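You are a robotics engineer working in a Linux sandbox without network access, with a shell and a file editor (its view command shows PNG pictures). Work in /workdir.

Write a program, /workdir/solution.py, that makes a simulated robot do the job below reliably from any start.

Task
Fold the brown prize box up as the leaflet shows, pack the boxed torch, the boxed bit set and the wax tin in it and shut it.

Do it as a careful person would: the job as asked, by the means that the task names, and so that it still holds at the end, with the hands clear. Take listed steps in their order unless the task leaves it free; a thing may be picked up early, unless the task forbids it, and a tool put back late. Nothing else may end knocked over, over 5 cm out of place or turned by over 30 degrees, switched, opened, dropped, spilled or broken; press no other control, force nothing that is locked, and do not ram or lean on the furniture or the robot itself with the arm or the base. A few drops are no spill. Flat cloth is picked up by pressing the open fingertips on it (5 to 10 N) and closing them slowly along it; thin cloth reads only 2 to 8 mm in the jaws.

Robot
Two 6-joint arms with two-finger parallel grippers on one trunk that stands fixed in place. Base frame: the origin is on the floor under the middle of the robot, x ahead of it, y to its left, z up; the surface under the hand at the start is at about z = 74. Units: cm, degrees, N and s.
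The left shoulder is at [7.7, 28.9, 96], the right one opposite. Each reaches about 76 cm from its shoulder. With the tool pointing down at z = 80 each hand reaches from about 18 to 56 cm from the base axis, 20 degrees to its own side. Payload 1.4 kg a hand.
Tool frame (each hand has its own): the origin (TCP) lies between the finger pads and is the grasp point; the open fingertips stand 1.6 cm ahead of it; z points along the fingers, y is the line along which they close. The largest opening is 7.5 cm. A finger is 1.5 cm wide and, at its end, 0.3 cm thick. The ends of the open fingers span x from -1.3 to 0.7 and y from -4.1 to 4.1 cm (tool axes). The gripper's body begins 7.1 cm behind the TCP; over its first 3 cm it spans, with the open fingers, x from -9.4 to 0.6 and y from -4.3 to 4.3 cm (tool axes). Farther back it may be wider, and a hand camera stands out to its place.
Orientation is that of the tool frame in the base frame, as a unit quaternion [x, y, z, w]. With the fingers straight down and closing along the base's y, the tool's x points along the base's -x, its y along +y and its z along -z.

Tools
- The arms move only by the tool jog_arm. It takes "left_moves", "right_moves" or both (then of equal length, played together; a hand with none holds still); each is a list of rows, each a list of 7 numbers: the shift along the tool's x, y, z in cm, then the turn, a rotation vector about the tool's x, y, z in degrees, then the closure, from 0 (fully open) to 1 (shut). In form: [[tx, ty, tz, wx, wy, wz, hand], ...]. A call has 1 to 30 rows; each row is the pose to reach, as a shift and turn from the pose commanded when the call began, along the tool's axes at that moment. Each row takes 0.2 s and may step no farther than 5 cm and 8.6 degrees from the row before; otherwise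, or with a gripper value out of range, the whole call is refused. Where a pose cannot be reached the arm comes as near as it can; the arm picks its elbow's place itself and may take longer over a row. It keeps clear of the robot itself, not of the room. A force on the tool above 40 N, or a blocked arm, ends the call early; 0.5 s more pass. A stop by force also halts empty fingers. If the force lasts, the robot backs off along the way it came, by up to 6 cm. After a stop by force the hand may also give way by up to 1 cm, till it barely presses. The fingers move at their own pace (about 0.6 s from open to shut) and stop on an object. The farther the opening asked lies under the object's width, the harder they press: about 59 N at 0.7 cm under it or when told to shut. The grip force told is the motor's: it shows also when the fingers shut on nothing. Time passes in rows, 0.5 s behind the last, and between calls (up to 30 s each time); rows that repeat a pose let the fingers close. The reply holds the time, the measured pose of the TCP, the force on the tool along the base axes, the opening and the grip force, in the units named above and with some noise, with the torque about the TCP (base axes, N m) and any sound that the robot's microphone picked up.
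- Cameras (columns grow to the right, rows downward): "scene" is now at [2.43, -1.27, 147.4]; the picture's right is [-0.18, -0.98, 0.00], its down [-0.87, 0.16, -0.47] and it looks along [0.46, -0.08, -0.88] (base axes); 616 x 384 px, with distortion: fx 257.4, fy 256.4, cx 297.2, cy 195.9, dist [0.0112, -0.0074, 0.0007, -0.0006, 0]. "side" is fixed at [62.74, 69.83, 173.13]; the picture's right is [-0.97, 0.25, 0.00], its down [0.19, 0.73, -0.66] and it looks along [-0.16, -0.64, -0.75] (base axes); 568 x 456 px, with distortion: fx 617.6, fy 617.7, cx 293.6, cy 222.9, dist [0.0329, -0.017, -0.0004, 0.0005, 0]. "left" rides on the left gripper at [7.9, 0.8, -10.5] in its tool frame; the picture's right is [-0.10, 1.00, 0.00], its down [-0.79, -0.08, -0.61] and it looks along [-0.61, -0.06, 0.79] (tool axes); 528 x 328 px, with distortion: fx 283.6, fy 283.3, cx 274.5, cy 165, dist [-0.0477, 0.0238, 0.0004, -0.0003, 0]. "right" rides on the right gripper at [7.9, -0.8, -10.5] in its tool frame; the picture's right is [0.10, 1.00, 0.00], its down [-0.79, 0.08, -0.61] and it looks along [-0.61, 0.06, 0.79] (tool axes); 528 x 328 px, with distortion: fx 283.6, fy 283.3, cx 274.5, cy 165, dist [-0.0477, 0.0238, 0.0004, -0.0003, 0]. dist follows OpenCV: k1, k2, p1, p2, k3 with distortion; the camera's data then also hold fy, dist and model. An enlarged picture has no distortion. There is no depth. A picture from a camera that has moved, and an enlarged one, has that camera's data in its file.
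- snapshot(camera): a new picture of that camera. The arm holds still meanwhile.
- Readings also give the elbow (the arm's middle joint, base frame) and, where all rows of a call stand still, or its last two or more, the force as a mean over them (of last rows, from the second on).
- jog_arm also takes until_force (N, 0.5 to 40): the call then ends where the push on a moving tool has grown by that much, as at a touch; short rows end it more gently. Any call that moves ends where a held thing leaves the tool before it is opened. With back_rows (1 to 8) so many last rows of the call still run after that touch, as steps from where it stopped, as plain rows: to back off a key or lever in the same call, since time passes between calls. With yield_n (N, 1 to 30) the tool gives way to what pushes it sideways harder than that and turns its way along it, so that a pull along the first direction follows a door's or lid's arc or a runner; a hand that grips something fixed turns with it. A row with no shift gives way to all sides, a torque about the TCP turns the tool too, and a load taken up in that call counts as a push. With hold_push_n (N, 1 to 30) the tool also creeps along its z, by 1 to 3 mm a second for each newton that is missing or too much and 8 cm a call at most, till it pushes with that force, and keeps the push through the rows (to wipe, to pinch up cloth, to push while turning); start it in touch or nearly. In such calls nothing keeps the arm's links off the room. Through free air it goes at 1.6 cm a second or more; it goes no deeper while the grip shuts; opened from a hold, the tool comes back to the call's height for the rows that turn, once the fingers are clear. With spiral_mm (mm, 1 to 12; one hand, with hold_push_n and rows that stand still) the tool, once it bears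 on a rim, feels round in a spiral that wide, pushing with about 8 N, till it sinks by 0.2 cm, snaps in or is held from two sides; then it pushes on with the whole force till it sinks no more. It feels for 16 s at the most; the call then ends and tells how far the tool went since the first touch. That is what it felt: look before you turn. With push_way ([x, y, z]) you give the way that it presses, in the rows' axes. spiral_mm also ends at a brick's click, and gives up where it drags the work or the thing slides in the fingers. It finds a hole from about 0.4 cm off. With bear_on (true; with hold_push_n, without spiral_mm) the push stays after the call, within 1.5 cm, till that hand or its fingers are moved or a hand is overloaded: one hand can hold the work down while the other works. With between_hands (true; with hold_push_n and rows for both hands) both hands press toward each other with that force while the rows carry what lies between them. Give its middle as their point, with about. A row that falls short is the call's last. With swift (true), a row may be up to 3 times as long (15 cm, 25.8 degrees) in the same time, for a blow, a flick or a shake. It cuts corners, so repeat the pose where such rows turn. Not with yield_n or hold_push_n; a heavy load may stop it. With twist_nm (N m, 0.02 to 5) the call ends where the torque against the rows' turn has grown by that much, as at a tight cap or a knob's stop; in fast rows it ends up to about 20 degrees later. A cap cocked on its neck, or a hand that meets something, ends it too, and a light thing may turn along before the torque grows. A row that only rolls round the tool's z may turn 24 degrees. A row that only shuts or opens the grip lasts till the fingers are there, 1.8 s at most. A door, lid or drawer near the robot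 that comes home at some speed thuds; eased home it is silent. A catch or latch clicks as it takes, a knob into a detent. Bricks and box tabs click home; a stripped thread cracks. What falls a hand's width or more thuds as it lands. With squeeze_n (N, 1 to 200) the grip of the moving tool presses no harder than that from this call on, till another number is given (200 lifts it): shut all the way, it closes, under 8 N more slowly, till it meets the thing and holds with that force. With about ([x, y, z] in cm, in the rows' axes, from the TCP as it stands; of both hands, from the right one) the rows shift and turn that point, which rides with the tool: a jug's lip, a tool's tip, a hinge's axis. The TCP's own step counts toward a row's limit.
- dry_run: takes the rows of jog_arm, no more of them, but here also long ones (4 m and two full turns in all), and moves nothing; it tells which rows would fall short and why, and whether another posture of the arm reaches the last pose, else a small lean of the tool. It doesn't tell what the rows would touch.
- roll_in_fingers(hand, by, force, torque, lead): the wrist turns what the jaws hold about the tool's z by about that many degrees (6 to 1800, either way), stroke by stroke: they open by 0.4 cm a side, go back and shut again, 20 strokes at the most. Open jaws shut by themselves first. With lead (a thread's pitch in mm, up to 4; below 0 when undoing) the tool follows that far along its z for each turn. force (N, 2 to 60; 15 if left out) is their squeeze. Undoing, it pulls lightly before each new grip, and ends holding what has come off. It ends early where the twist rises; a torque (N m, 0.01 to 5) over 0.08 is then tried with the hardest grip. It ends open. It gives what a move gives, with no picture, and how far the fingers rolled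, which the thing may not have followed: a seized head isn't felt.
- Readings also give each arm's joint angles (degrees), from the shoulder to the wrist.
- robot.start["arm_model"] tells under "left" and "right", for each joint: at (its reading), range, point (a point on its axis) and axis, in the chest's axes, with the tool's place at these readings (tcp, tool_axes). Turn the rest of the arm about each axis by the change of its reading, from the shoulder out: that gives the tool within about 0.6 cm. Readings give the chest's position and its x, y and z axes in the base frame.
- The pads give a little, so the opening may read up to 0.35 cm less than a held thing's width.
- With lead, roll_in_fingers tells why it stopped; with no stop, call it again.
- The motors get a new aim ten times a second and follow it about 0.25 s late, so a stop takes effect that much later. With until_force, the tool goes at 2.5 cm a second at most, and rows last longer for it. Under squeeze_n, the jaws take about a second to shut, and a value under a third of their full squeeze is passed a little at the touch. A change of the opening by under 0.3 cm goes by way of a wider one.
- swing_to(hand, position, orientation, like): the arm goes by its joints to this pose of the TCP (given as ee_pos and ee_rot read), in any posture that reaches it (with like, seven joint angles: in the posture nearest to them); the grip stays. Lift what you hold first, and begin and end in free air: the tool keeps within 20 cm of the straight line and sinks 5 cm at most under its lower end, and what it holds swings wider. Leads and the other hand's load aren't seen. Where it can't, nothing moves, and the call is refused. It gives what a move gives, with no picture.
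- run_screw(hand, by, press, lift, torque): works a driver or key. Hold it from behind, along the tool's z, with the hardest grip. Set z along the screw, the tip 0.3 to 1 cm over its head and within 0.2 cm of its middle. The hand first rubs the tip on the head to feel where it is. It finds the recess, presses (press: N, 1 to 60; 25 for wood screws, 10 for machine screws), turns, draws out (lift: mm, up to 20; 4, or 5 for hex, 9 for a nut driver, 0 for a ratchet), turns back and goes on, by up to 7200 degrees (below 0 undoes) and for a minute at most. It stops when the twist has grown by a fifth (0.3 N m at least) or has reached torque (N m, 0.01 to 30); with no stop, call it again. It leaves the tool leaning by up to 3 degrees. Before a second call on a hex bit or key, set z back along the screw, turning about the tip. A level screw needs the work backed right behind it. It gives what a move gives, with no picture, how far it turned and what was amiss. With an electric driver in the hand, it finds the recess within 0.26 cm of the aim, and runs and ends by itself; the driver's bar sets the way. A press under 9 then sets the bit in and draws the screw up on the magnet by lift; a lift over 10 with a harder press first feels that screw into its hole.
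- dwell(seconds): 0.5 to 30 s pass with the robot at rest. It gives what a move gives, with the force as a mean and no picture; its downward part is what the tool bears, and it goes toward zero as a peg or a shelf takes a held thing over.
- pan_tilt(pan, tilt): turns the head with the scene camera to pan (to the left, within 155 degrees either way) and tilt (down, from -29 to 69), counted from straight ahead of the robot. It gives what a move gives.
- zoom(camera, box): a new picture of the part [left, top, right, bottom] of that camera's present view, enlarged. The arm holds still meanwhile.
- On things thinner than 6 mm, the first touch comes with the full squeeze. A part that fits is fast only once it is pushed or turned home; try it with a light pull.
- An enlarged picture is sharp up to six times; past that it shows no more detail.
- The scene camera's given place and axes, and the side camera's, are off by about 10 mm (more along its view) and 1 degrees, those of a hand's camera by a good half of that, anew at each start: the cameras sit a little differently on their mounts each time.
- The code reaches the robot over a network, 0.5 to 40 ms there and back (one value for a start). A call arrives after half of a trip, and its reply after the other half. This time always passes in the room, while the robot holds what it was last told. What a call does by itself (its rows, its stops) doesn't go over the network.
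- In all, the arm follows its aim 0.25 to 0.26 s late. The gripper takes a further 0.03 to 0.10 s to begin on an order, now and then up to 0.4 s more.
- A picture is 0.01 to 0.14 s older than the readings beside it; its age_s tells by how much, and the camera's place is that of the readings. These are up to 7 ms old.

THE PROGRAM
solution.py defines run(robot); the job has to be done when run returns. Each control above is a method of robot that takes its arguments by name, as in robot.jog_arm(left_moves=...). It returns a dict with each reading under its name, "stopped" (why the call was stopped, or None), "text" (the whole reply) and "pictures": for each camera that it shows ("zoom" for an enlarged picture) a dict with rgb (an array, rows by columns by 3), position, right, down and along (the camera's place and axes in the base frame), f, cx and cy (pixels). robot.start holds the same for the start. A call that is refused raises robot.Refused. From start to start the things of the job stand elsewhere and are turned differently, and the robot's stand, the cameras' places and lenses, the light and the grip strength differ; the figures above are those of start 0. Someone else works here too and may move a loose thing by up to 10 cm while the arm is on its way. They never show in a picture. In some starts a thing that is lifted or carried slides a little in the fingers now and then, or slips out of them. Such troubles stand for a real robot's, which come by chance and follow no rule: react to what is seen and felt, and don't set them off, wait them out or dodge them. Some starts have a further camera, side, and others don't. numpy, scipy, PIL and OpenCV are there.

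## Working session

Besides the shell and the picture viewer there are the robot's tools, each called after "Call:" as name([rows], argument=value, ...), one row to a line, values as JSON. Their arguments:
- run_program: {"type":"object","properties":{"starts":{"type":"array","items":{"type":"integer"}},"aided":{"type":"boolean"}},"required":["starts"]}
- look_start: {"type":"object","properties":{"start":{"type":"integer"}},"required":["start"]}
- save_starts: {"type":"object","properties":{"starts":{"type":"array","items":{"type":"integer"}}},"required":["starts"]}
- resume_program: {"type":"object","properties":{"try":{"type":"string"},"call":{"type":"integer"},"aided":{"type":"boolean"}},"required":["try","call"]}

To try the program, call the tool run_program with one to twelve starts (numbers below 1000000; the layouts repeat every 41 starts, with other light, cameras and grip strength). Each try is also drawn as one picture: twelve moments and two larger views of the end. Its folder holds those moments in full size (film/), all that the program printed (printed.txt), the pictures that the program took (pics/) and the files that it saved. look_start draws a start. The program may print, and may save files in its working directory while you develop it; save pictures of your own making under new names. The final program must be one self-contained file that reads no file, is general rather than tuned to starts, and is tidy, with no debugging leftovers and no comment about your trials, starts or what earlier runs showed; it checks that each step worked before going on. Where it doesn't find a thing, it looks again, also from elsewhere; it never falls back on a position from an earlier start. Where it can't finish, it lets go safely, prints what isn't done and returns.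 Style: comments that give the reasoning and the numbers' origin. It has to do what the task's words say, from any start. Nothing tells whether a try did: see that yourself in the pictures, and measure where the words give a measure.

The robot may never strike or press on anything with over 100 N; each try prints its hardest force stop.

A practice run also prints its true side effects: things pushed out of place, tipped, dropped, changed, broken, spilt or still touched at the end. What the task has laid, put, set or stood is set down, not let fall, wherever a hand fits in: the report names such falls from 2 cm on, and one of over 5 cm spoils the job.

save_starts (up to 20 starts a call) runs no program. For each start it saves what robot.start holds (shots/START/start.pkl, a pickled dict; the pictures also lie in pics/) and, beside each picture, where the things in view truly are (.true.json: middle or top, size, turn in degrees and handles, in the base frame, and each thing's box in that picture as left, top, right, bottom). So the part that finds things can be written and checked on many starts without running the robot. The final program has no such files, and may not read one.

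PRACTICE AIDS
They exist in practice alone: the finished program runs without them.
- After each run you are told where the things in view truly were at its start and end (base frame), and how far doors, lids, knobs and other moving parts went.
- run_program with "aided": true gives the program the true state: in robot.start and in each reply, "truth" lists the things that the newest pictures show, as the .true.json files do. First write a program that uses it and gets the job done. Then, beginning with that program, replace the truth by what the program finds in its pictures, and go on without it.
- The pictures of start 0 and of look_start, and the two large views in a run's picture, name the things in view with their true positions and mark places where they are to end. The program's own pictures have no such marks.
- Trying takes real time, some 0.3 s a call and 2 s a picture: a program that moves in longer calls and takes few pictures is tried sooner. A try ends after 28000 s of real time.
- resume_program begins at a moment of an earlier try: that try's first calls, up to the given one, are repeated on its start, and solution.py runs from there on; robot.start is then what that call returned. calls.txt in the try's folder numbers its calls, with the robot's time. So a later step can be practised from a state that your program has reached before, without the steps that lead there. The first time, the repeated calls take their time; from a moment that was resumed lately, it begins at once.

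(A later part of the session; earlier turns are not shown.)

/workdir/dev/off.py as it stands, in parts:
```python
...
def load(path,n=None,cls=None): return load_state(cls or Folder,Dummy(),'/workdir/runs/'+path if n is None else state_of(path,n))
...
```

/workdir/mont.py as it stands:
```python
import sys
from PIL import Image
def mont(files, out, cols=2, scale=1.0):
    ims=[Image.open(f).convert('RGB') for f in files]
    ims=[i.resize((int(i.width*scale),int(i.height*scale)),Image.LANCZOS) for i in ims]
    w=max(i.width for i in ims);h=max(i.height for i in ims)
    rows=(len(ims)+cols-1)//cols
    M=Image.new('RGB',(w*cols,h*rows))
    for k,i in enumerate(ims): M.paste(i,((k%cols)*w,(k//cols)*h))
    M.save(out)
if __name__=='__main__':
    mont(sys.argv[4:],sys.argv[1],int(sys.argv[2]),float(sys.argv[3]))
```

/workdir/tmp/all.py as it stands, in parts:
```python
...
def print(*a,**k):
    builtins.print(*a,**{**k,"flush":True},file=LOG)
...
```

```bash
cd /workdir && sed -n 1,300p src/70_fold.py
```

```text
# ------------------------------------------------------------------ folding
# A crease springs back to about 0.58 of the angle that it was held at, so flaps that must stand by
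# themselves are folded well past upright.

SET_TIME = 5                    # a fold goes on setting for about this many seconds

SEATED = -3.3                   # at this rock one finger stands on the card and the other on the table

# Scooping the front wall up with one finger. Each step gives the wall's angle, how far the fingertip is past
# the edge, the share of the thrust along the card that lets friction carry the edge, and the finger's twist.
# A fingertip holds on the cut edge only up to some 25 degrees, so it walks under it before that: twisted to
# bear on one corner, it tilts the other corner down, and then twists over onto that one.
SCOOP = [(0, 0, 0.9, 5), (9, 0, 0.8, 5), (11, 0.3, 0.75, 5), (15, 0.3, 0.75, -6), (35, 0.4, 0.6, -4), (50, 0.6, 0.4, 0),
         (70, 1.0, 0.1, 0)]
# Creasing the inner wall in the jaws: the three creases' angles, the opening, and the force (inward,
# upward). Whichever crease gives first takes the whole bend. So the chain is kept straight while the front wall
# is raised, and the wall is let back before the inner wall is bent; that puts the most torque on the right crease.
CREASING = [((72, 4, 4), 2, 3, -1.5), ((74, 3, 3), 0, 3, -1), ((90, 1, 1), 0, 4, -1), ((64, 4, 4), 0, 0, -2),
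            ((54, 12, 40), 0, -3, -4), ((30, 11, 78), 0, -1, -5), ((46, 0, 48), 0, 0, 0), ((46, 0, 47), 3, 0, 0)]
THRUST = 10
GIVE = 0.025
CREASE_TORQUE = 21              # N cm, of one of the long creases

# Rolling a chain of panels over with a fingertip. Each step gives the angle of the first crease,
# that of the further ones together, the hand's rock, its opening, and the force (inward, upward)
# that a crease's 14 N cm asks for there. At first the finger also pushes along the card, so
# that friction carries the edge up. The jaws open to keep the front wall upright from outside
# while the inner wall goes down.
FRONT_RAISE = [(0, 0, -40, 0, 5, 0.5), (35, 0, -40, 0, 6, 2), (55, 0, -40, 0, 5.5, 2.5), (75, 0, -35, 0, 5.5, 1.5),
               (96, 0, -25, 0, 6.5, -1)]
FRONT_ROLL = [(0, 0, -40, 0, 0.5, 0), (70, 66, -42, 1.5, 1.8, -1.5), (78, 75, -44, 1, 1.5, -2.5), (92, 62, -44, 0.01, 3, -1.5),
              (90, 86, -30, 0.2, 0, -12), (89, 105, -22, 0.3, -1, -18), (89, 125, -14, 0.5, -1, -19),
              (90, 145, -8, 0.5, 0, -16), (90, 160, -4, 0.3, 0, -12), (90, 174, 0, 0.01, 0, -8)]
FRONT_ROLL_AGAIN = [FRONT_ROLL[0], (92, 86, -30, 0.01, 4, -1), (90, 105, -22, 0.1, 2.5, -8), *FRONT_ROLL[-4:]]
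BACK_ROLL = [(0, 0, -14, 0, 0.5, 0.3), (33, 7, -22, 0, 1, 0.3), (45, 15, -35, 0, 1, 0), (55, 24, -50, 0, 1.3, -0.7),
             (72, 24, -45, 0, 2, 0), (91, 24, -40, 0, 3, 0)]
LID_ROLL = [(0, 0, -32, 0, 0.5, 0), (62, 10, -42, 0, 1, -0.3), (76, 16, -42, 0, 1.5, 0), (86, 27, -40, 0, 1.8, -0.4),
            (89, 41, -36, 0, 1.6, -1.3)]
RIM_SPOTS = V(*product((-5, 0, 5), [7.0], [4.4]))


class Astride:
    """A hand whose jaws close across a crease. Its inner finger is the one toward the parent
    panel, and `rock` leans the hand that way, which raises the outer finger."""

    def __init__(self, crease, along, facing, tilt):
        self.frame, self.axes = crease @ Pose((0, along, 0)), tool(facing, tilt, 90)
        self.inside = 0         # how far from the crease the inner finger stands

    def pose(self, inner, rock, width):
        return lifted(self.frame @ Pose(inner, RY(rock)) @ Pose((-width / 2, 0, 0), self.axes))

    def hooking(self, outer, rock, width, force=(0, 0, 0), twist=0):
        """The stop with the outer fingertip at this place."""
        pose = self.frame @ Pose(outer, RZ(twist) @ RY(rock)) @ Pose((width / 2, 0, 0), self.axes)
        return stop(lifted(pose), width, self.frame.R @ force)

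    def standing(self, rock, width, load=19, asked=None, share=0.0):
        """The stop with the inner finger on the parent panel; `share` of the load is on the outer one."""
        pose = self.pose((self.inside, 0, CARD / 2 - SINK), rock, width)
        return stop(pose, width if asked is None else asked, self.frame.R @ V(0.17, 0, -1) * load,
                    self.frame @ V(self.inside - share * width, 0, 0))

    def clamping(self, rock, radius, opening=0.0, press=0.0):
        """The stop with the jaws round a flap that leans by `rock`, their tips this far from the crease."""
        return stop(lifted(self.frame @ Pose(R=RY(rock)) @ Pose((0, 0, radius), self.axes)), opening, V(0, 0, -press))


def sprung_back(held):
    return 0.63 * max(held - 11.5, 0)


def ways_astride(crease, places, tilts):
    for hand, along, facing, tilt in product(HANDS, places, (-90, 90), tilts):
        yield hand, Astride(crease, along, facing, tilt), abs(tilt) / 50 + abs(along - places[0]) / 60


def free_edge(card, first, last):
    """The outer corner of the last panel's free edge, seen from the first panel's crease,
    and that panel's slope."""
    frame = card.crease[first].inv() @ card.frame[last]
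    return frame @ V(-PANELS[last].length, 0, -CARD / 2), (atan2(frame.R[0, 2], frame.R[0, 0]) + 45) % 360 - 45


def touching(card, name, spot, R, force=0.0, gap=0.0):
    """The stop at which shut fingers with these axes, their tips at `spot` of a panel, just
    meet its outer face or its edge."""
    frame, panel = card.frame[name], PANELS[name]
    tip = Pose(frame @ spot, R)
    local = (frame.inv() @ tip) @ finger_edges(0)
    over = ((local[:, :2] > panel.low[:2]) & (local[:, :2] < panel.high[:2])).all(1)
    return stop(tip.shifted(-frame.R[:, 2] * (local[over, 2].max() + CARD / 2 + gap)), 0, force * frame.R[:, 2])


def cornering(card, name, way, force=0.0, slack=0.0, press=2.0, rock=None, width=None):
    """The stop with one fingertip on the shut side of the lid and the other on one of its flaps,
    2 cm from the crease. Less `rock` than the way's own lifts that other finger off."""
    *place, full_rock = way
    inside = 2.2 * cos(full_rock) / sin(-full_rock)
    if width is None:
        width = min((inside + CARD / 2 + 2 * cos(card.angles[name]) + slack) / cos(full_rock), FULL_OPENING)
    pose = Astride(card.crease[name] @ Pose(R=RX(180)), *place).pose((inside, 0, CARD / 2), rock or full_rock, width)
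    return stop(pose, width, force * card.frame[name].R[:, 2] + press * card.frame["lid"].R[:, 2])


def roll_strokes(card, chain, steps, overlaps, places=(0, -3, 3)):
    """Ways to take a chain of panels through these steps. The fingertip reaches `overlaps` cm
    past the free edge, which rests on the finger's back until the card is steeper than that."""
    first, *further = chain
    begun, bent = card.angles[first], sum(card.angles[name] for name in further)
    skipped = sum(step[0] < begun + 5 for step in steps[1:])
    steps, overlaps = steps[:1] + steps[1 + skipped:], overlaps[:1] + overlaps[1 + skipped:]
    cards, tips, widths = [], [], []
    for (angle, bend, rock, slack, *_), overlap in zip(steps, overlaps):
        bend = max(bend, bent)
        nearer = np.interp(bend, (50, 105, 140, 180), (0, 8, 24, 58)) if len(further) > 1 else bend
        cards.append(card.bent(dict(zip(chain, (max(angle, begun), nearer, bend - nearer)))))
        edge, slope = free_edge(cards[-1], first, chain[-1])
        slope = max(slope, 101 + rock)          # the finger tapers by 11 degrees
        tips.append(edge + RY(slope) @ V(overlap, 0, 0) - V(0.2 * max(sin(slope), 0), 0, 0))
        widths.append(slack and slack + (CARD / 2 + tips[-1] @ RY(angle)[:, 2]) / sin(angle - rock))
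    strokes = []
    for hand, way, cost in ways_astride(card.crease[first], places, range(-40, 41, 10)):
        stops = [stop(way.pose(tip, rock, width), width, way.frame.R @ V(inward, 0, upward))
                 for tip, width, (_, _, rock, _, inward, upward) in zip(tips, widths, steps)]
        beside = stop(way.pose(tips[0] - V(1.2 + overlaps[0] / 2, 0, 0), steps[0][2], 0), 0)
        strokes.append(Stroke(hand, [up(beside, 5), beside, *stops, up(stops[-1], 5)],
                              [card] * 2 + cards + cards[-1:], cost / 2, way))
    return allowed(strokes, [*chain, "inner wall", "lid flap"])


def front_strokes(card):
    """Ways to roll the front wall. One that has sprung back from an earlier roll is curled so far that
    a push on the inner wall would jam it on the ears; then the outer finger rights the wall first."""
    places, overlaps = (0, -4, 4, -6.3, 6.3), [0.9] * 7 + [1.0, 1.2, 1.2]
    if card.angles["wall top"] + card.angles["inner wall"] < 75:
        return roll_strokes(card, FRONT_CHAIN, FRONT_ROLL, overlaps, places)
    strokes = roll_strokes(card.bent(dict(zip(FRONT_CHAIN, (50, 0, 75)))), FRONT_CHAIN, FRONT_ROLL_AGAIN, overlaps[3:], places)
    angles = min(card.angles["front wall"], 55) - 18, 60, 78, 94, 94
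    for stroke in strokes:
        righting = [stroke.detail.hooking(RY(angle) @ V(-3.1, 0, -CARD / 2), -42, width, V(force, 0, 0))
                    for angle, width, force in zip(angles, (7, 7, 7, 7, 4.2), (0, 1.5, 3.5, 5, 5))]
        stroke.stops[:3] = [stop(righting[0][0] @ Pose((0, 0, -6)), 7), *righting]
        stroke.cards[:3] = [card, card, *[card.bent({"front wall": angle}) for angle in angles[1:]]]
        stroke.shared = len(stroke.stops)
    return strokes


class Folder(Survey):
    def begin_pinned(self, strokes, spots=FLOOR_SPOTS, force=HOLD_FORCE):
        """Choose among strokes, pin the box with the other hand and go to the stroke's start."""
        if not strokes:
            raise NoRoom("no hand can get there")
        cards = [strokes[0].cards[k] for k in np.linspace(0, strokes[0].shared - 1, 5).astype(int)]
        stroke, hold = self.best_pair(strokes, [hold for hand in HANDS for hold in self.holds(hand, cards, spots, force)])
        self.approach({hold.hand: hold.stops[0], stroke.hand: stroke.stops[0]})
        self.pin(hold)
        return stroke, hold

    def lift_stroke(self, name, lifts):
        """Raise a flat flap: the inner finger pins the card, the outer one is squeezed against the
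        flap's cut edge, and rocking the hand carries that up by friction. Each lift leaves the
        edge higher, so the next takes it deeper in the jaws and gets farther."""
        edge, angle = free_edge(self.card, name, name)
        length, inside, strokes = PANELS[name].length, min(7.05 + edge[0], 4.2), []
        for hand, way, cost in ways_astride(self.card.crease[name], (0, -2, 2), (0, -10, 10, -20, 20)):
            way.inside = inside
            stops = [up(way.standing(-3, 7.5), 6), way.standing(-3, 7.5), way.standing(14, 4.4), up(way.standing(8, 7.5), 6)]
            reach = np.linalg.norm(way.frame.p - self.arms[hand].foot)          # the less stretched arm is the stiffer
            strokes.append(Stroke(hand, stops, [self.card] * 4, cost + reach / 200, way))
        stroke = self.best_alone(allowed(strokes, [name, PANELS[name].parent]))
        hand, arm, at = stroke.hand, self.arms[stroke.hand], stroke.detail.standing
        narrow = inside + 0.2
        self.approach({hand: stroke.stops[0]})
        self.go(hand, up(at(SEATED, 7.5), 1.0))
        self.settle(hand, tolerance=0.25)
        for _ in range(lifts + 2):
            # A flat flap offers only 3 mm to hold, so it needs the most squeeze, and a share
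            # of the press to keep the outer finger right down on the table.
            squeeze, press, share = (np.interp(angle, (4, 18), ends) for ends in ((14, 10), (21, 18), (0.35, 0)))
            width = inside + length * cos(angle)
            self.go(hand, at(SEATED, 7.5, 0), at(SEATED, 7.5, 2.5, share=0.5), at(SEATED, width, 2.5, share=0.5),
                    at(SEATED, width, 14, share=share), speed=2.5)
            arm.asked_opening = narrow
            self.go(hand, *[at(SEATED, width - 0.3, load, narrow, share) for load in (14, 14, 14, 16, 18, press)], squeeze_n=5)
            self.note('| sq', hand, name)
            seated = arm.opening - length * cos(angle - SEATED)
            for rock in SEATED, 9 if angle < 4 else 14:
                slant = np.degrees(np.arcsin(min(sin(angle - SEATED) + inside / length * (sin(rock) - sin(SEATED)), 0.9)))
                width = max(seated * cos(rock) + length * cos(slant), narrow)
                self.go(hand, at(rock, width, press, narrow, share * (rock < 0)), speed=1.2, squeeze_n=squeeze)
            self.note(rock, hand, name)
            if arm.opening > max(width - 0.9, narrow + 0.3):          # else the jaws have slid over the edge
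                self.wait(SET_TIME / 2)
                angle, lifts = sprung_back(rock + slant), lifts - 1
            arm.asked_opening = arm.opening
            self.go(hand, at(rock / 2, 7.5, 8), up(at(0, 7.5), 0.8), speed=6, squeeze_n=200)
            if not lifts:
                break
        self.go(hand, stroke.stops[-1])

    def clamp_stroke(self, name, most):
        """Shut the jaws on a flap whose edge is off the table, and lean it over toward `most`.
        The edge sticks on the outer pad while the inner finger slides out along the card and rights it."""
        edge, angle = free_edge(self.card, name, name)
        length, strokes = PANELS[name].length, []
        for (hand, way, cost), first, last in product(ways_astride(self.card.crease[name], (0, -2, 2), range(-30, 31, 15)),
                                                      (-16, -10, -4), range(most - 90, 15, -8)):
            # The inner finger needs room in the fold.
            depth = min((edge[2] + CARD / 2) / cos(first), length - np.interp(last, (35, 60), (0.7, 1.3)))
            tip, slants = edge - RY(first) @ V(0, 0, depth), np.linspace(min(angle - first, 80), 90, 5)
            over = way.hooking(tip - V(0.8, 0, 0), first, 2.4 - edge[0])
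            closing = [way.hooking(tip + RY(first + slant - angle) @ edge - edge, first,
                                   (depth * cos(slant) + CARD) / sin(slant), V(0, 0, -4)) for slant in slants]
            leaning = [way.clamping(rock, length - depth, 0, 4) for rock in np.linspace(first, last, 5)]
            stops = [up(over, 5), over, *closing, *leaning, *[way.clamping(0, length - depth, wide) for wide in (0, 4)],
                     way.clamping(0, length + 2.5, 4)]
            strokes.append(Stroke(hand, stops, [self.card] * len(stops),
                                  cost / 2 + (most - 90 - last) / 40 + max(45 - angle + first, 0) / 60))
        stroke = self.best_alone(allowed(strokes, [name, PANELS[name].parent]))
        hand = stroke.hand
        self.approach({hand: stroke.stops[0]})
        self.go(hand, *landing(stroke.stops[1]))
        self.go(hand, *stroke.stops[2:8], speed=2)
        self.note(self.arms[hand].opening, hand, name)
        self.go(hand, *stroke.stops[8:-3], speed=4)
        self.wait(SET_TIME - 1)
        self.note(self.arms[hand].opening, hand, name)
        self.go(hand, *stroke.stops[-3:], speed=6)

    def crease_strokes(self):
        edge, _ = free_edge(self.card, "front wall", "inner wall")
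        begun, low = self.card.angles["front wall"], edge[2] < 1.3
        steps = [(begun, 0, np.interp(edge[2], (1.2, 2.5), (0.9, 0.3)), 5)]
        steps += [step for step in SCOOP if step[0] > min(begun, 50) + 3]
        cards = [self.card.bent({"front wall": angle}) for angle, *_ in steps]
        later = [self.card.bent(dict(zip(FRONT_CHAIN, angles))) for angles, *_ in CREASING]
        crease, strokes = self.card.crease["front wall"], []
        # Only an upright finger reaches right down the 3 mm edge of a flat card.
        seats = product(((-4, 7.5), (-7, 5)), (-22, 22, -14, 14)) if low else product([(-25, 3)], (0, -15, 15))
        for hand, along, facing, ((lean, wide), first), last in product(HANDS, (0, -2, 2), (-90, 90), seats, range(-30, 31, 15)):
            stops = []
            for angle, past, share, twist in steps:
                way = Astride(crease, along, facing, np.interp(angle, (9, 11, 35, 70), (0 if low else first, first, first, last)))
                rock, twist = np.interp(angle, (10, 50, 70), (lean, -5, -10)), twist * np.sign(first)
                past, turn = max(past, min((edge[2] + CARD / 2) / cos(rock), 1.5)), RY(angle - begun)
                tip = turn @ edge + RY(max(angle, 90 + rock)) @ V(past, 0, 0)
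                touch = tip if angle > 90 + rock else turn @ edge
                lever = np.cross(V(0, 1, 0), touch) / (touch @ touch) * min((angle - begun) / 15, 1)
                force = CREASE_TORQUE * lever - min(share, steps[0][2]) * THRUST * unit(touch)
                if angle > 30:
                    force[2] = min(force[2], -2.5)
                if not stops:           # the fingertip slides up to the edge on the table
                    tip, press = tip - V(0, 0, 0.2 * low), V(3.5, 0, -4.5) * low
                    beside = way.hooking(tip - V(0.9, 0, 0), rock, wide, press * V(0, 0, 0.7), twist)
                    stops, force = [up(beside, 5), beside, way.hooking(tip, rock, wide, press, twist)], force + press
                stops.append(way.hooking(tip, rock, np.interp(angle, (22, 70), (wide, min(wide, 3.5))), force, twist))
            for card, (_, width, inward, upward) in zip(later, CREASING):
                end, slope = free_edge(card, "front wall", "inner wall")
                stops.append(way.hooking(end + RY(slope) @ V(2.0, 0, 0), slope - 90, width, V(inward, 0, upward)))
            strokes.append(Stroke(hand, [*stops, up(stops[-1], 5)], [self.card] * 3 + cards + later + later[-1:],
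                                  abs(abs(first) - 22 * low) / 60 + abs(last) / 100 + abs(along) / 120 + abs(lean + 4) / 100 * low, (first, last, lean)))
        return allowed(strokes, ["floor", *FRONT_CHAIN])

    def crease_stroke(self):
        """Scoop the front wall up by the inner wall's edge, then take that in the jaws and crease it."""
        inward = self.card.crease["front wall"].R[:, 0]
        # The pin stands in line with the thrust, or the box would turn, and on the floor, or that would tip up.
        stroke, hold = self.begin_pinned(self.crease_strokes(), V(*product((-4.5, -2, 0, 2, 4.5), [-6.2], [CARD])),
                                         V(0, 0, -20) - 0.5 * THRUST * inward)
        hand, stops = stroke.hand, stroke.stops
        self.note(stroke.detail, hand, "front wall")
        self.go(hand, up(stops[1], 1))
        self.settle(hand, tolerance=0.2)

        def carried_to(place):
            self.go(hand, place, speed=1.3)
            self.note('|', hand, *FRONT_CHAIN)
            return (self.arms[hand].tip.p - place[0].p) @ inward < 1.8      # a finger that has lost the edge runs on

        for _ in range(6):
            self.go(hand, *stops[1:4], speed=3)
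            if all(map(carried_to, stops[:-9][4:8])):
                break
            self.go(hand, up(stops[5], 1), up(stops[1], 2.5))
        else:
            raise Trouble("the finger did not catch the inner wall")
        self.go(hand, *stops[min(7, len(stops) - 9):-8], speed=3)
        self.note('', hand, *FRONT_CHAIN)
        self.go(hand, *stops[-8:-6], speed=3)
        self.note('', hand, *FRONT_CHAIN)
        self.wait(SET_TIME - 2)
        self.go(hand, *stops[-6:-3], speed=3)
        self.wait(SET_TIME - 1)
        self.note('', hand, *FRONT_CHAIN)
        self.go(hand, *stops[-3:], speed=5)
        self.unpin(hold)
```

```bash
cd /workdir && sed -n 301,600p src/70_fold.py
```

```text
    def ear_turns(self, name, most):
        """Ways to turn an ear in with the jaws loosely round it. They also keep its side from tipping
        inward, which would jam the ear's corner on the card below. A wrist that can't go all the way
        may stop once the ear will stay half turned."""
        side, angles = PANELS[name].parent, self.card.angles
        strokes, tilts = [], (0, -18, 18, -36, 36)
        for end, cost in (most, 0), (105, 0.45):
            turns = V(*np.linspace(angles[name], end, 7), sprung_back(end) + 10)
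            cards = [self.card.bent({name: turn, side: max(angles[side], 84)}) for turn in turns]
            upright = Pose((-3.4, 0, 0), RX(-90 * np.sign(cards[0].frame[name].R[2, 1]))) @ Pose((0, 0, -0.2))
            for hand, facing, first, last in product(HANDS, (0, 180), tilts, tilts):
                sweep = [stop(card.frame[name] @ upright @ Pose(R=tool(facing, np.interp(turn, (0, end), (first, last)))), 0.45)
                         for card, turn in zip(cards, turns)]
                before, after = stop(sweep[0][0], 3), stop(sweep[-1][0], 2.4)
                strokes.append(Stroke(hand, [up(before, 3.5), before, *sweep, after, up(after, 4)],
                                      [self.card] * 2 + cards + cards[-1:] * 2, cost + (abs(first) + abs(last)) / 300))
        return allowed(strokes, [name])

    def flap_pushes(self, name, most):
        """Ways to push a half-folded side or ear on with shut fingers. An ear is pushed low down,
        where that tips its side the least."""
        turns = *np.linspace(self.card.angles[name], most, 6), sprung_back(most)
        cards, force = [self.card.bent({name: turn}) for turn in turns], 0.9 if name in EARS else 5.5
        spot = V(-3.4, -0.9 * self.card.frame[name].R[2, 1], 0) if name in EARS else V(-3, 0, 0)
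        strokes = [stroke for hand in HANDS for stroke in self.pushes(hand, name, spot, cards, (0, *[force] * 5, 0))]
        for stroke in strokes:
            after = touching(cards[-1], name, spot, stroke.stops[-1][0].R, gap=0.8)
            stroke.stops = [up(stroke.stops[1], 4), *stroke.stops[1:], after, up(after, 4)]
            stroke.cards += cards[-1:] * 2
        return strokes

    def turn_stroke(self, name, most):
        """Turn a flap well past upright while the other hand pins the box, and let the fold set."""
        strokes = self.ear_turns(name, most) if self.card.angles[name] < 45 else self.flap_pushes(name, most - 2)
        spots = V(*FLOOR_SPOTS, *RIM_SPOTS, *product((-5, 0, 5), (-18, 14.5), [CARD]))
        spots = spots[self.card.distance(self.card.pose @ spots, ["floor", "lid", "wall top", "inner wall"]) < 0.3]
        stroke, hold = self.begin_pinned(strokes, spots)
        self.go(stroke.hand, *stroke.stops[1:3], stroke.stops[2], *stroke.stops[3:-3], speed=6)
        self.wait(SET_TIME - 1)
        self.note('held', stroke.hand, name, PANELS[name].parent)
        self.go(stroke.hand, *stroke.stops[-3:-1], *stroke.stops[-2:], speed=7)
        self.unpin(hold)

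    def raise_stroke(self):
        stroke, hold = self.begin_pinned(roll_strokes(self.card, FRONT_CHAIN[:2], FRONT_RAISE, [0.9] * len(FRONT_RAISE)))
        self.go(stroke.hand, stroke.stops[1])
        self.go(stroke.hand, *stroke.stops[2:-1], speed=4)
        self.wait(SET_TIME - 1)
        self.peek()
        self.go(stroke.hand, up(stroke.stops[-3], 0), up(stroke.stops[-3], 7))
        self.unpin(hold)

    def front_stroke(self):
        """Roll the front wall over the ears with one hand. Then the other presses on its top while
        the first pinches the double wall, until the tabs click into their slots."""
        strokes = front_strokes(self.card)
        rolled, presses = strokes[0].cards[-1].bent({name: 88 for name in ROLLED if name not in FRONT_CHAIN}), []
        for hand in HANDS:
            for press in self.holds(hand, [rolled], V((-7.2, 7.2, 4.75), (7.2, 7.2, 4.75)), V(0, 0, -28)):
                _, across, slant = abs(self.card.pose.R.T @ press.stops[1][0].R[:, 0])
                press.add_cost(0.2 * (1 - across) + 0.4 * slant)        # the fingertips should lie across the narrow top
                presses.append(press)
        touched, ends = [*FRONT_CHAIN, "near front ear", "far front ear"], []
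        for stroke in allowed(strokes, touched):
            self.rate(stroke)
        for pinch in (up(stroke.stops[-2], 0) for stroke in strokes if stroke.hand == "left"):
            # Having rolled the wall, the hand may lean another way to make room for the other.
            if leading := [stroke for stroke in strokes if stroke.score > -np.inf and (stroke.stops[-2][0].gap(pinch[0]) < V(1, 85)).all()]:
                best = max(leading, key=lambda stroke: stroke.score)
                lean = best.stops[-2][0].gap(pinch[0])[1]
                ends.append(Stroke(best.hand, [pinch, pinch, up(pinch, 8)], [rolled] * 3, 1 - best.score + lean / 300,
                                   [stroke for stroke in leading if stroke.hand == best.hand], shared=2))
        end, press = self.best_pair(allowed(ends, touched), allowed(presses, touched))
        hand, pinch = end.hand, end.stops[0][0]
        if self.card.rolled:
            self.approach({hand: up(stop(pinch, 3.5), 6)})
            self.go(hand, pinch)
        else:
            along = (self.card.pose.inv() @ pinch.p)[0]
            stroke, hold = self.begin_pinned(end.detail, FLOOR_SPOTS[abs(FLOOR_SPOTS[:, 0] - along) < 4.6])
            self.clicked = False
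            self.roll_over(stroke)
            if self.above_aim(hand) > 1.2 or self.arms[hand].opening > 2.5:
                raise Trouble("the inner wall did not go down")
            self.go(hand, end.stops[0])
            self.card = rolled
            self.unpin(hold)
        self.lock_tabs(hand, pinch, press)

    def roll_over(self, stroke):
        hand, extra = stroke.hand, 0
        self.go(hand, stroke.stops[1])
        self.settle(hand)
        self.go(hand, *stroke.stops[2:-7], speed=3)
        self.note('', hand, *FRONT_CHAIN, 'near front ear')
        # The ears spring up under the wall's top; press on until the fingertip is as low as it should be.
        for pose, opening, push in stroke.stops[-7:-1]:
            for _ in range(6):
                self.go(hand, (pose, opening, push - V(0, 0, extra, 0, 0, 0)), speed=3)
                high = self.arms[hand].tip.p[2] - pose.p[2] + GIVE * (extra - push[2])
                extra = np.clip(extra + 4 * (high - 0.3), 0, 9)
                if high < 0.45:
                    break
            self.note(int(extra), hand, *FRONT_CHAIN, 'near front ear', 'near side')

    def lock_tabs(self, hand, pinch, press):
        presser, across, landed = self.arms[press.hand], self.card.pose.R[:, 1], False
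        self.travel({press.hand: press.stops[0]})
        for narrowest in 0.8, 0.8, 0.7, 0.9, 0.8, 0.7, 0.6:
            if not landed:          # the wall is where the pinching jaws hold it
                top = press.stops[1][0].shifted((self.arms[hand].tip.p - pinch.p) @ across * across), *press.stops[1][1:]
                self.go(press.hand, up(top, 1.2))
                self.settle(press.hand)
                self.go(press.hand, up(top, 0), up(top, 0), speed=4)
            self.go(press.hand, top)
            self.go(hand, *[stop(pinch, narrowest)] * 2, speed=0.3)
            self.note(narrowest, hand, *FRONT_CHAIN)
            self.go(hand, *[stop(pinch, 1.3)] * 2)
            if self.clicked:
                break
            # The presser starts afresh if it has slid off the narrow top, or the tabs may have gone past their slots.
            landed = abs(self.card.pose.R.T @ (presser.tip.p - top[0].p))[1:].max() < 0.6 and narrowest != 0.7
            if not landed:
                self.withdraw(press.hand, max(top[0].p[2] + 1.5 - presser.tip.p[2], 0), 0)
        self.go(hand, *[stop(pinch, 2.5)] * 2)
        self.unpin(press)
        self.rest(press.hand)
        wide = 2.5 if self.clicked else FULL_OPENING         # a wall that springs back must not wedge in the jaws
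        self.go(hand, stop(pinch, wide), stop(pinch, wide), up(stop(pinch, wide), 8))

    def lid_lift(self):
        """Lift the lid by a wing, so that it springs back to lie clear of the table."""
        angles = np.linspace((self.card.angles["back wall"], self.card.angles["lid"]), (50, 6), 5)
        cards = [self.card.bent({"back wall": wall, "lid": lid}) for wall, lid in angles]
        turns, strokes = angles.sum(1) - angles[0].sum(), []
        for hand, side, facing, tilt, place in product(HANDS, SIDES, (-90, 90), (-30, -20, -10, 0), (-22, -19)):
            wing = side + " wing"
            spot = PANELS[wing].flat.inv() @ V(9.5 * SIDES[side], place, CARD / 2)
            stops = [stop(Pose(card.frame[wing] @ spot, card.pose.R @ tool(facing, tilt + 0.85 * turn, 90)), 3.5)
                     for card, turn in zip(cards, turns)]
            strokes.append(Stroke(hand, [stop(stops[0][0] @ Pose((0, 0, -6)), 3.5), *stops], [cards[0], *cards]))
        stroke, hold = self.begin_pinned(allowed(strokes, ["lid", "near wing", "far wing"]))
        hand, poses = stroke.hand, [place[0] for place in stroke.stops[1:]]
        self.go(hand, stroke.stops[1], stroke.stops[1], *[stop(poses[0], 0)] * 3, *poses[1:], speed=7, squeeze_n=20)
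        self.wait(SET_TIME - 1)
        self.peek()
        self.go(hand, poses[3], poses[2], stop(poses[2], 3.5), poses[2], poses[2] @ Pose((0, 0, -6)), squeeze_n=200)
        self.card = cards[2]
        self.unpin(hold)

    def back_stroke(self):
        stroke, hold = self.begin_pinned(roll_strokes(self.card, BACK_CHAIN, BACK_ROLL, [1.5, 1.5, 2.5] + [10.5] * 3))
        for place in stroke.stops[1:-1]:
            self.go(stroke.hand, place, speed=6)
            self.note('', stroke.hand, *BACK_CHAIN)
        self.wait(SET_TIME - 1)
        self.peek()
        eased = stroke.stops[-4][0]             # ease the lid back to where it stands by itself
        self.go(stroke.hand, stroke.stops[-3], stop(eased), eased.shifted(self.card.pose.R @ V(0, -3, 0)), speed=6)
        self.card = self.card.bent({"back wall": sprung_back(90), "lid": sprung_back(25)})
        self.unpin(hold)

    def pushes(self, hand, name, spot, cards, forces):
        """Ways to bring shut fingers up to a panel's outer face and push on it through these states."""
        strokes = []
        for R, cost in self.attitudes(hand, cards[0].frame[name] @ spot):
            beside = touching(cards[0], name, spot, R, gap=1.2)
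            stops = [touching(card, name, spot, R, force) for card, force in zip(cards, forces)]
            standoff = max(np.linalg.norm(place[0].p - card.frame[name] @ spot) for place, card in zip(stops[1:], cards[1:]))
            strokes.append(Stroke(hand, [stop(beside[0] @ Pose((0, 0, -2)), 0), beside, *stops], cards[:1] * 2 + cards,
                                  cost + standoff / 3))
        return allowed(strokes, [name, "lid"])

    def together(self, right, left, speed=3):
        self.run({"right": self.line("right", [right], speed), "left": self.line("left", [left], speed)})

    def shut_stroke(self):
        if self.card.lid_turn < 137:        # beyond that the wings are inside already
            self.tuck_wings()
            self.wary = False
        self.tuck_flap()

    def tuck_wings(self):
        """The wings spring out too far to pass the sides. So the right hand brings the lid over,
        reaches round its edge with one finger, and the two hands squeeze both wings in at once."""
        # The near wing is asked to go much farther, because the finger on the lid gives way to the one on the wing.
        cards = [self.card.bent({"back wall": 89, "lid": lid, **dict(zip(WINGS, wings))})
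                 for lid, wings in ((41, ()), (41, (114, 96)), (64, (110, 96)))]
        forces, grips = (0, 2.5, 2), []
        for way in product([0], (-90, 90), range(-30, 31, 10), (-24, -30)):
            turning = [cornering(cards[0], "near wing", way, slack=1.1, rock=rock, width=width)
                       for rock, width in ((5, 0), (5, None), (None, None))]
            stops = [cornering(card, "near wing", way, force) for card, force in zip(cards, forces)]
            grips.append(Stroke("right", turning + stops, cards[:1] * 3 + cards, abs(way[2]) / 100, way))
        grip, push = self.best_pair(allowed(grips, ["lid", "near wing", "near side"]),
                                    self.pushes("left", "far wing", V(-2, 0, 0), cards, forces))
        along = (self.card.crease["lid"].inv() @ grip.stops[0][0].p)[1]
        strokes = roll_strokes(self.card, BACK_CHAIN, LID_ROLL, [3] + [7.3] * (len(LID_ROLL) - 1), places=[along])
        for stroke in strokes:
            stroke.stops[-1] = grip.stops[0]
        stroke, hold = self.begin_pinned([stroke for stroke in strokes if stroke.hand == "right"], RIM_SPOTS,
                                         self.card.pose.R @ V(0, -3, -12))
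        for place in stroke.stops[1:] + grip.stops[1:3]:
            self.go("right", place, speed=5)
            self.note('', "right", *BACK_CHAIN, *WINGS)
        self.card = cards[0]
        self.go("left", up(hold.stops[-2], 0), hold.stops[-2][0] @ Pose((0, 0, -3)))
        self.travel({"left": push.stops[0]})
        for pair in zip(grip.stops[2:], push.stops[1:]):
            self.together(*pair)
            self.peek(w=26)
        if self.above_aim("right") > 0.7:
            raise Trouble("a wing caught on its side")
        self.card = cards[-1].bent(dict.fromkeys(WINGS, 87))
        freed = [cornering(self.card, "near wing", grip.detail, slack=1.5, rock=rock, width=width)
                 for rock, width in ((None, None), (5, None), (5, 0))]
        self.together(freed[0], push.stops[0])
        self.go("right", *freed[1:], touching(self.card, "lid", V(-7.1, along, 0), stroke.stops[-3][0].R, 2), speed=5)

    def tuck_flap(self):
        """The left hand takes the lid over and bends its flap in, while the right one backs the box."""
        cards = [self.card, *[self.card.bent({"back wall": 89, "lid": lid, "lid flap": flap})
                              for lid, flap in ((67, 108), (83, 104))]]
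        shut, forces, grips = cards[-1].bent({"lid": 91, "lid flap": 90}), (0, 2.2, 1.8), []
        for way in product((0, -3, 3), (-90, 90), range(-30, 31, 15), (-25, -35, -45)):
            over = cornering(self.card, "lid flap", way, slack=1.5, press=0)
            stops = [cornering(card, "lid flap", way, force) for card, force in zip(cards, forces)]
            pressing = [cornering(card, "lid flap", way, slack=1, rock=rock, press=press)
                        for card, rock, press in ((cards[-1], None, 3), (cards[-1], 5, 3), (shut, 5, 6))]
            grips.append(Stroke("left", [up(over, 4), over, *stops, *pressing, up(pressing[-1], 5)],
                                cards[:1] * 2 + cards + cards[-1:] * 2 + [shut] * 2,
                                abs(way[0]) / 30 + abs(way[2]) / 100 - (way[3] + 25) / 100, way, shared=3))
        touched = ["lid", "lid flap", *FRONT_CHAIN]
        holding = self.arms["right"].target
        still = Stroke("right", [stop(holding, 0)] * 2, [self.card] * 2)
        grip, _ = self.best_pair(allowed(grips, touched), allowed([still], ["lid"]))
        along = (self.card.frame["back wall"].inv() @ grip.stops[1][0].p)[1]
        fence, _ = self.best_pair(self.pushes("right", "back wall", V(-3, along, 0), cards, forces),
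                                  allowed([Stroke("left", grip.stops, grip.cards)], touched))
        self.approach({"left": grip.stops[0]})
        self.go("left", grip.stops[1], speed=5)
        self.go("right", holding @ Pose((0, 0, -4)))
        self.travel({"right": fence.stops[0]})
        for pair in zip(fence.stops[1:] + [fence.stops[2]], grip.stops[1:]):
            self.together(*pair)
            self.peek(w=26)
            if self.above_aim("left") > (1.5 if pair[1] is grip.stops[5] else 0.8):
                raise Trouble("the lid caught on the walls")
        self.go("left", *grip.stops[-3:-1], speed=3)
        self.go("right", fence.stops[1], fence.stops[0])
        self.wait(SET_TIME)
        self.peek(w=26)
        self.go("left", up(grip.stops[-2], 0), grip.stops[-1], speed=3)
        self.card = shut

    def drag(self, goal):
        """Slide the blank to a new pose under a fingertip of each hand."""
        cards = [Card(self.card.pose.toward(goal, share), self.card.angles) for share in (0, 0.1, 0.5, 1)]
        left, right = self.best_pair(self.holds("left", cards, FLOOR_SPOTS[1::2], V(0, 0, -7)),
                                     self.holds("right", cards, V((0, -19, CARD), (4, -15, CARD)), V(0, 0, -7)))
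        self.approach({hold.hand: hold.stops[0] for hold in (left, right)})
        self.pin(left, right)
        self.run({hold.hand: self.line(hold.hand, hold.stops[2:-1], 6) for hold in (left, right)})
        self.card = cards[-1]
        self.unpin(left, right)

    def slide(self, goal):
        """Once the sides stand fast, one hand can take the box by a side and slide it to a new pose."""
        cards = [Card(self.card.pose.toward(goal, share), self.card.angles) for share in (0, 0, 0.5, 1, 1)]
        strokes = []
        for side in "near side", "far side":
            for hand, way, cost in ways_astride(self.card.crease[side], (0, -3, 3), range(-30, 31, 15)):
                grip = self.card.pose.inv() @ way.clamping(0, 2.9)[0]
                stops = [up(stop(card.pose @ grip, 2), height) for card, height in zip(cards, (4.5, 0, 0, 0, 4.5))]
                strokes += allowed([Stroke(hand, stops, cards, cost)], [side])
        stroke = self.best_alone(strokes)
        hand, (above, first, middle, last, away) = stroke.hand, stroke.stops
        self.approach({hand: above})
        self.go(hand, first, stop(first[0], 0), first[0], middle[0], last[0], last[0], last, last, away, speed=7)
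        self.card = cards[-1]
```

```bash
cd /workdir && ls shots/9/pics; python mont.py tmp/m.png 2 1 shots/9/pics/*scene.png shots/9/pics/*left.png shots/9/pics/*right.png $(ls shots/9/pics/*side.png 2>/dev/null); python - <<'E'
import json,glob,pickle
import numpy as np
for n in range(20):
    T={}
    for f in glob.glob(f'/workdir/shots/{n}/pics/*.true.json'):
        for t in json.load(open(f))['things']: T[t['name']]=t
    s=pickle.load(open(f'/workdir/shots/{n}/start.pkl','rb'))
    print(n,*[(*np.round(T[k]['centre'][:2]).astype(int).tolist(),int(T[k]['yaw'])) if k in T else None for k in ('brown prize box','boxed torch','boxed bit set','wax tin')],s['head pan, tilt'],'side' in s['pictures'],T['brown prize box']['centre'][2])
E
```

```text
000_left.json
000_left.png
000_left.true.json
000_right.json
000_right.png
000_right.true.json
000_scene.json
000_scene.png
000_scene.true.json
000_side.json
000_side.png
000_side.true.json
0 (49, -16, 173) (52, 11, -61) (43, 14, 120) (29, 3, -83) [-10.3, 61.9] True 74.1
1 (51, -4, 169) (44, 28, 159) (41, 17, 133) (53, 16, 89) [6.4, 58.6] True 74.1
2 (37, -7, -177) (53, 19, 51) (34, 15, 17) (23, 13, -109) [6.1, 62.0] True 74.1
3 (44, -10, 164) (60, 13, -9) (49, 13, 90) (38, 16, -103) [-0.9, 58.2] True 74.1
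4 (39, -6, -178) (57, 26, -166) (50, 18, 159) (36, 25, -71) [15.9, 52.4] True 74.1
5 (44, -18, 177) (58, 15, -135) (43, 15, 172) (45, 5, 171) [-7.1, 59.3] True 74.1
6 (42, -8, 170) (61, 22, -26) (44, 15, 113) (33, 22, 81) [-6.1, 62.4] True 74.1
7 (44, -8, -177) (53, 11, -22) (39, 14, -152) (58, 20, -107) [9.2, 60.2] True 74.1
8 (40, -3, -168) (54, 19, -163) (41, 28, 106) (56, 27, 100) [21.8, 62.7] True 74.1
9 (32, -35, 131) (65, -20, -86) (54, -22, 162) (42, -10, 122) [-48.9, 61.4] True 74.1
10 (44, -12, -163) (42, 11, 2) (53, 22, 78) (54, 10, -104) [-8.9, 60.6] True 74.1
11 (46, -13, 180) (35, 24, 65) (52, 20, -27) (37, 9, 137) [7.6, 59.2] True 74.1
12 (41, -19, -160) (49, 20, 10) (48, 9, -77) (38, 5, -42) [-4.5, 56.0] True 74.1
13 (47, -10, 171) (55, 20, -165) (43, 22, -42) (42, 14, -8) [10.1, 59.0] True 74.1
14 (37, -7, 177) (50, 17, 160) (49, 26, 94) (28, 23, 115) [-2.3, 64.4] True 74.1
15 (36, -9, -176) (51, 28, -35) (40, 26, -70) (32, 18, -8) [13.2, 62.7] True 74.1
16 (40, -12, -177) (55, 19, -179) (30, 15, -155) (40, 22, 174) [10.1, 61.2] True 74.1
17 (42, -6, -178) (66, 15, -32) (42, 14, 145) (52, 18, 72) [3.7, 57.0] True 74.1
18 (42, -15, 180) (44, 18, -172) (51, 8, -101) (59, 17, 27) [9.1, 57.1] True 74.1
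19 (36, -18, 159) (54, 17, -37) (42, 9, 51) (33, 6, -38) [5.8, 54.3] True 74.1
```

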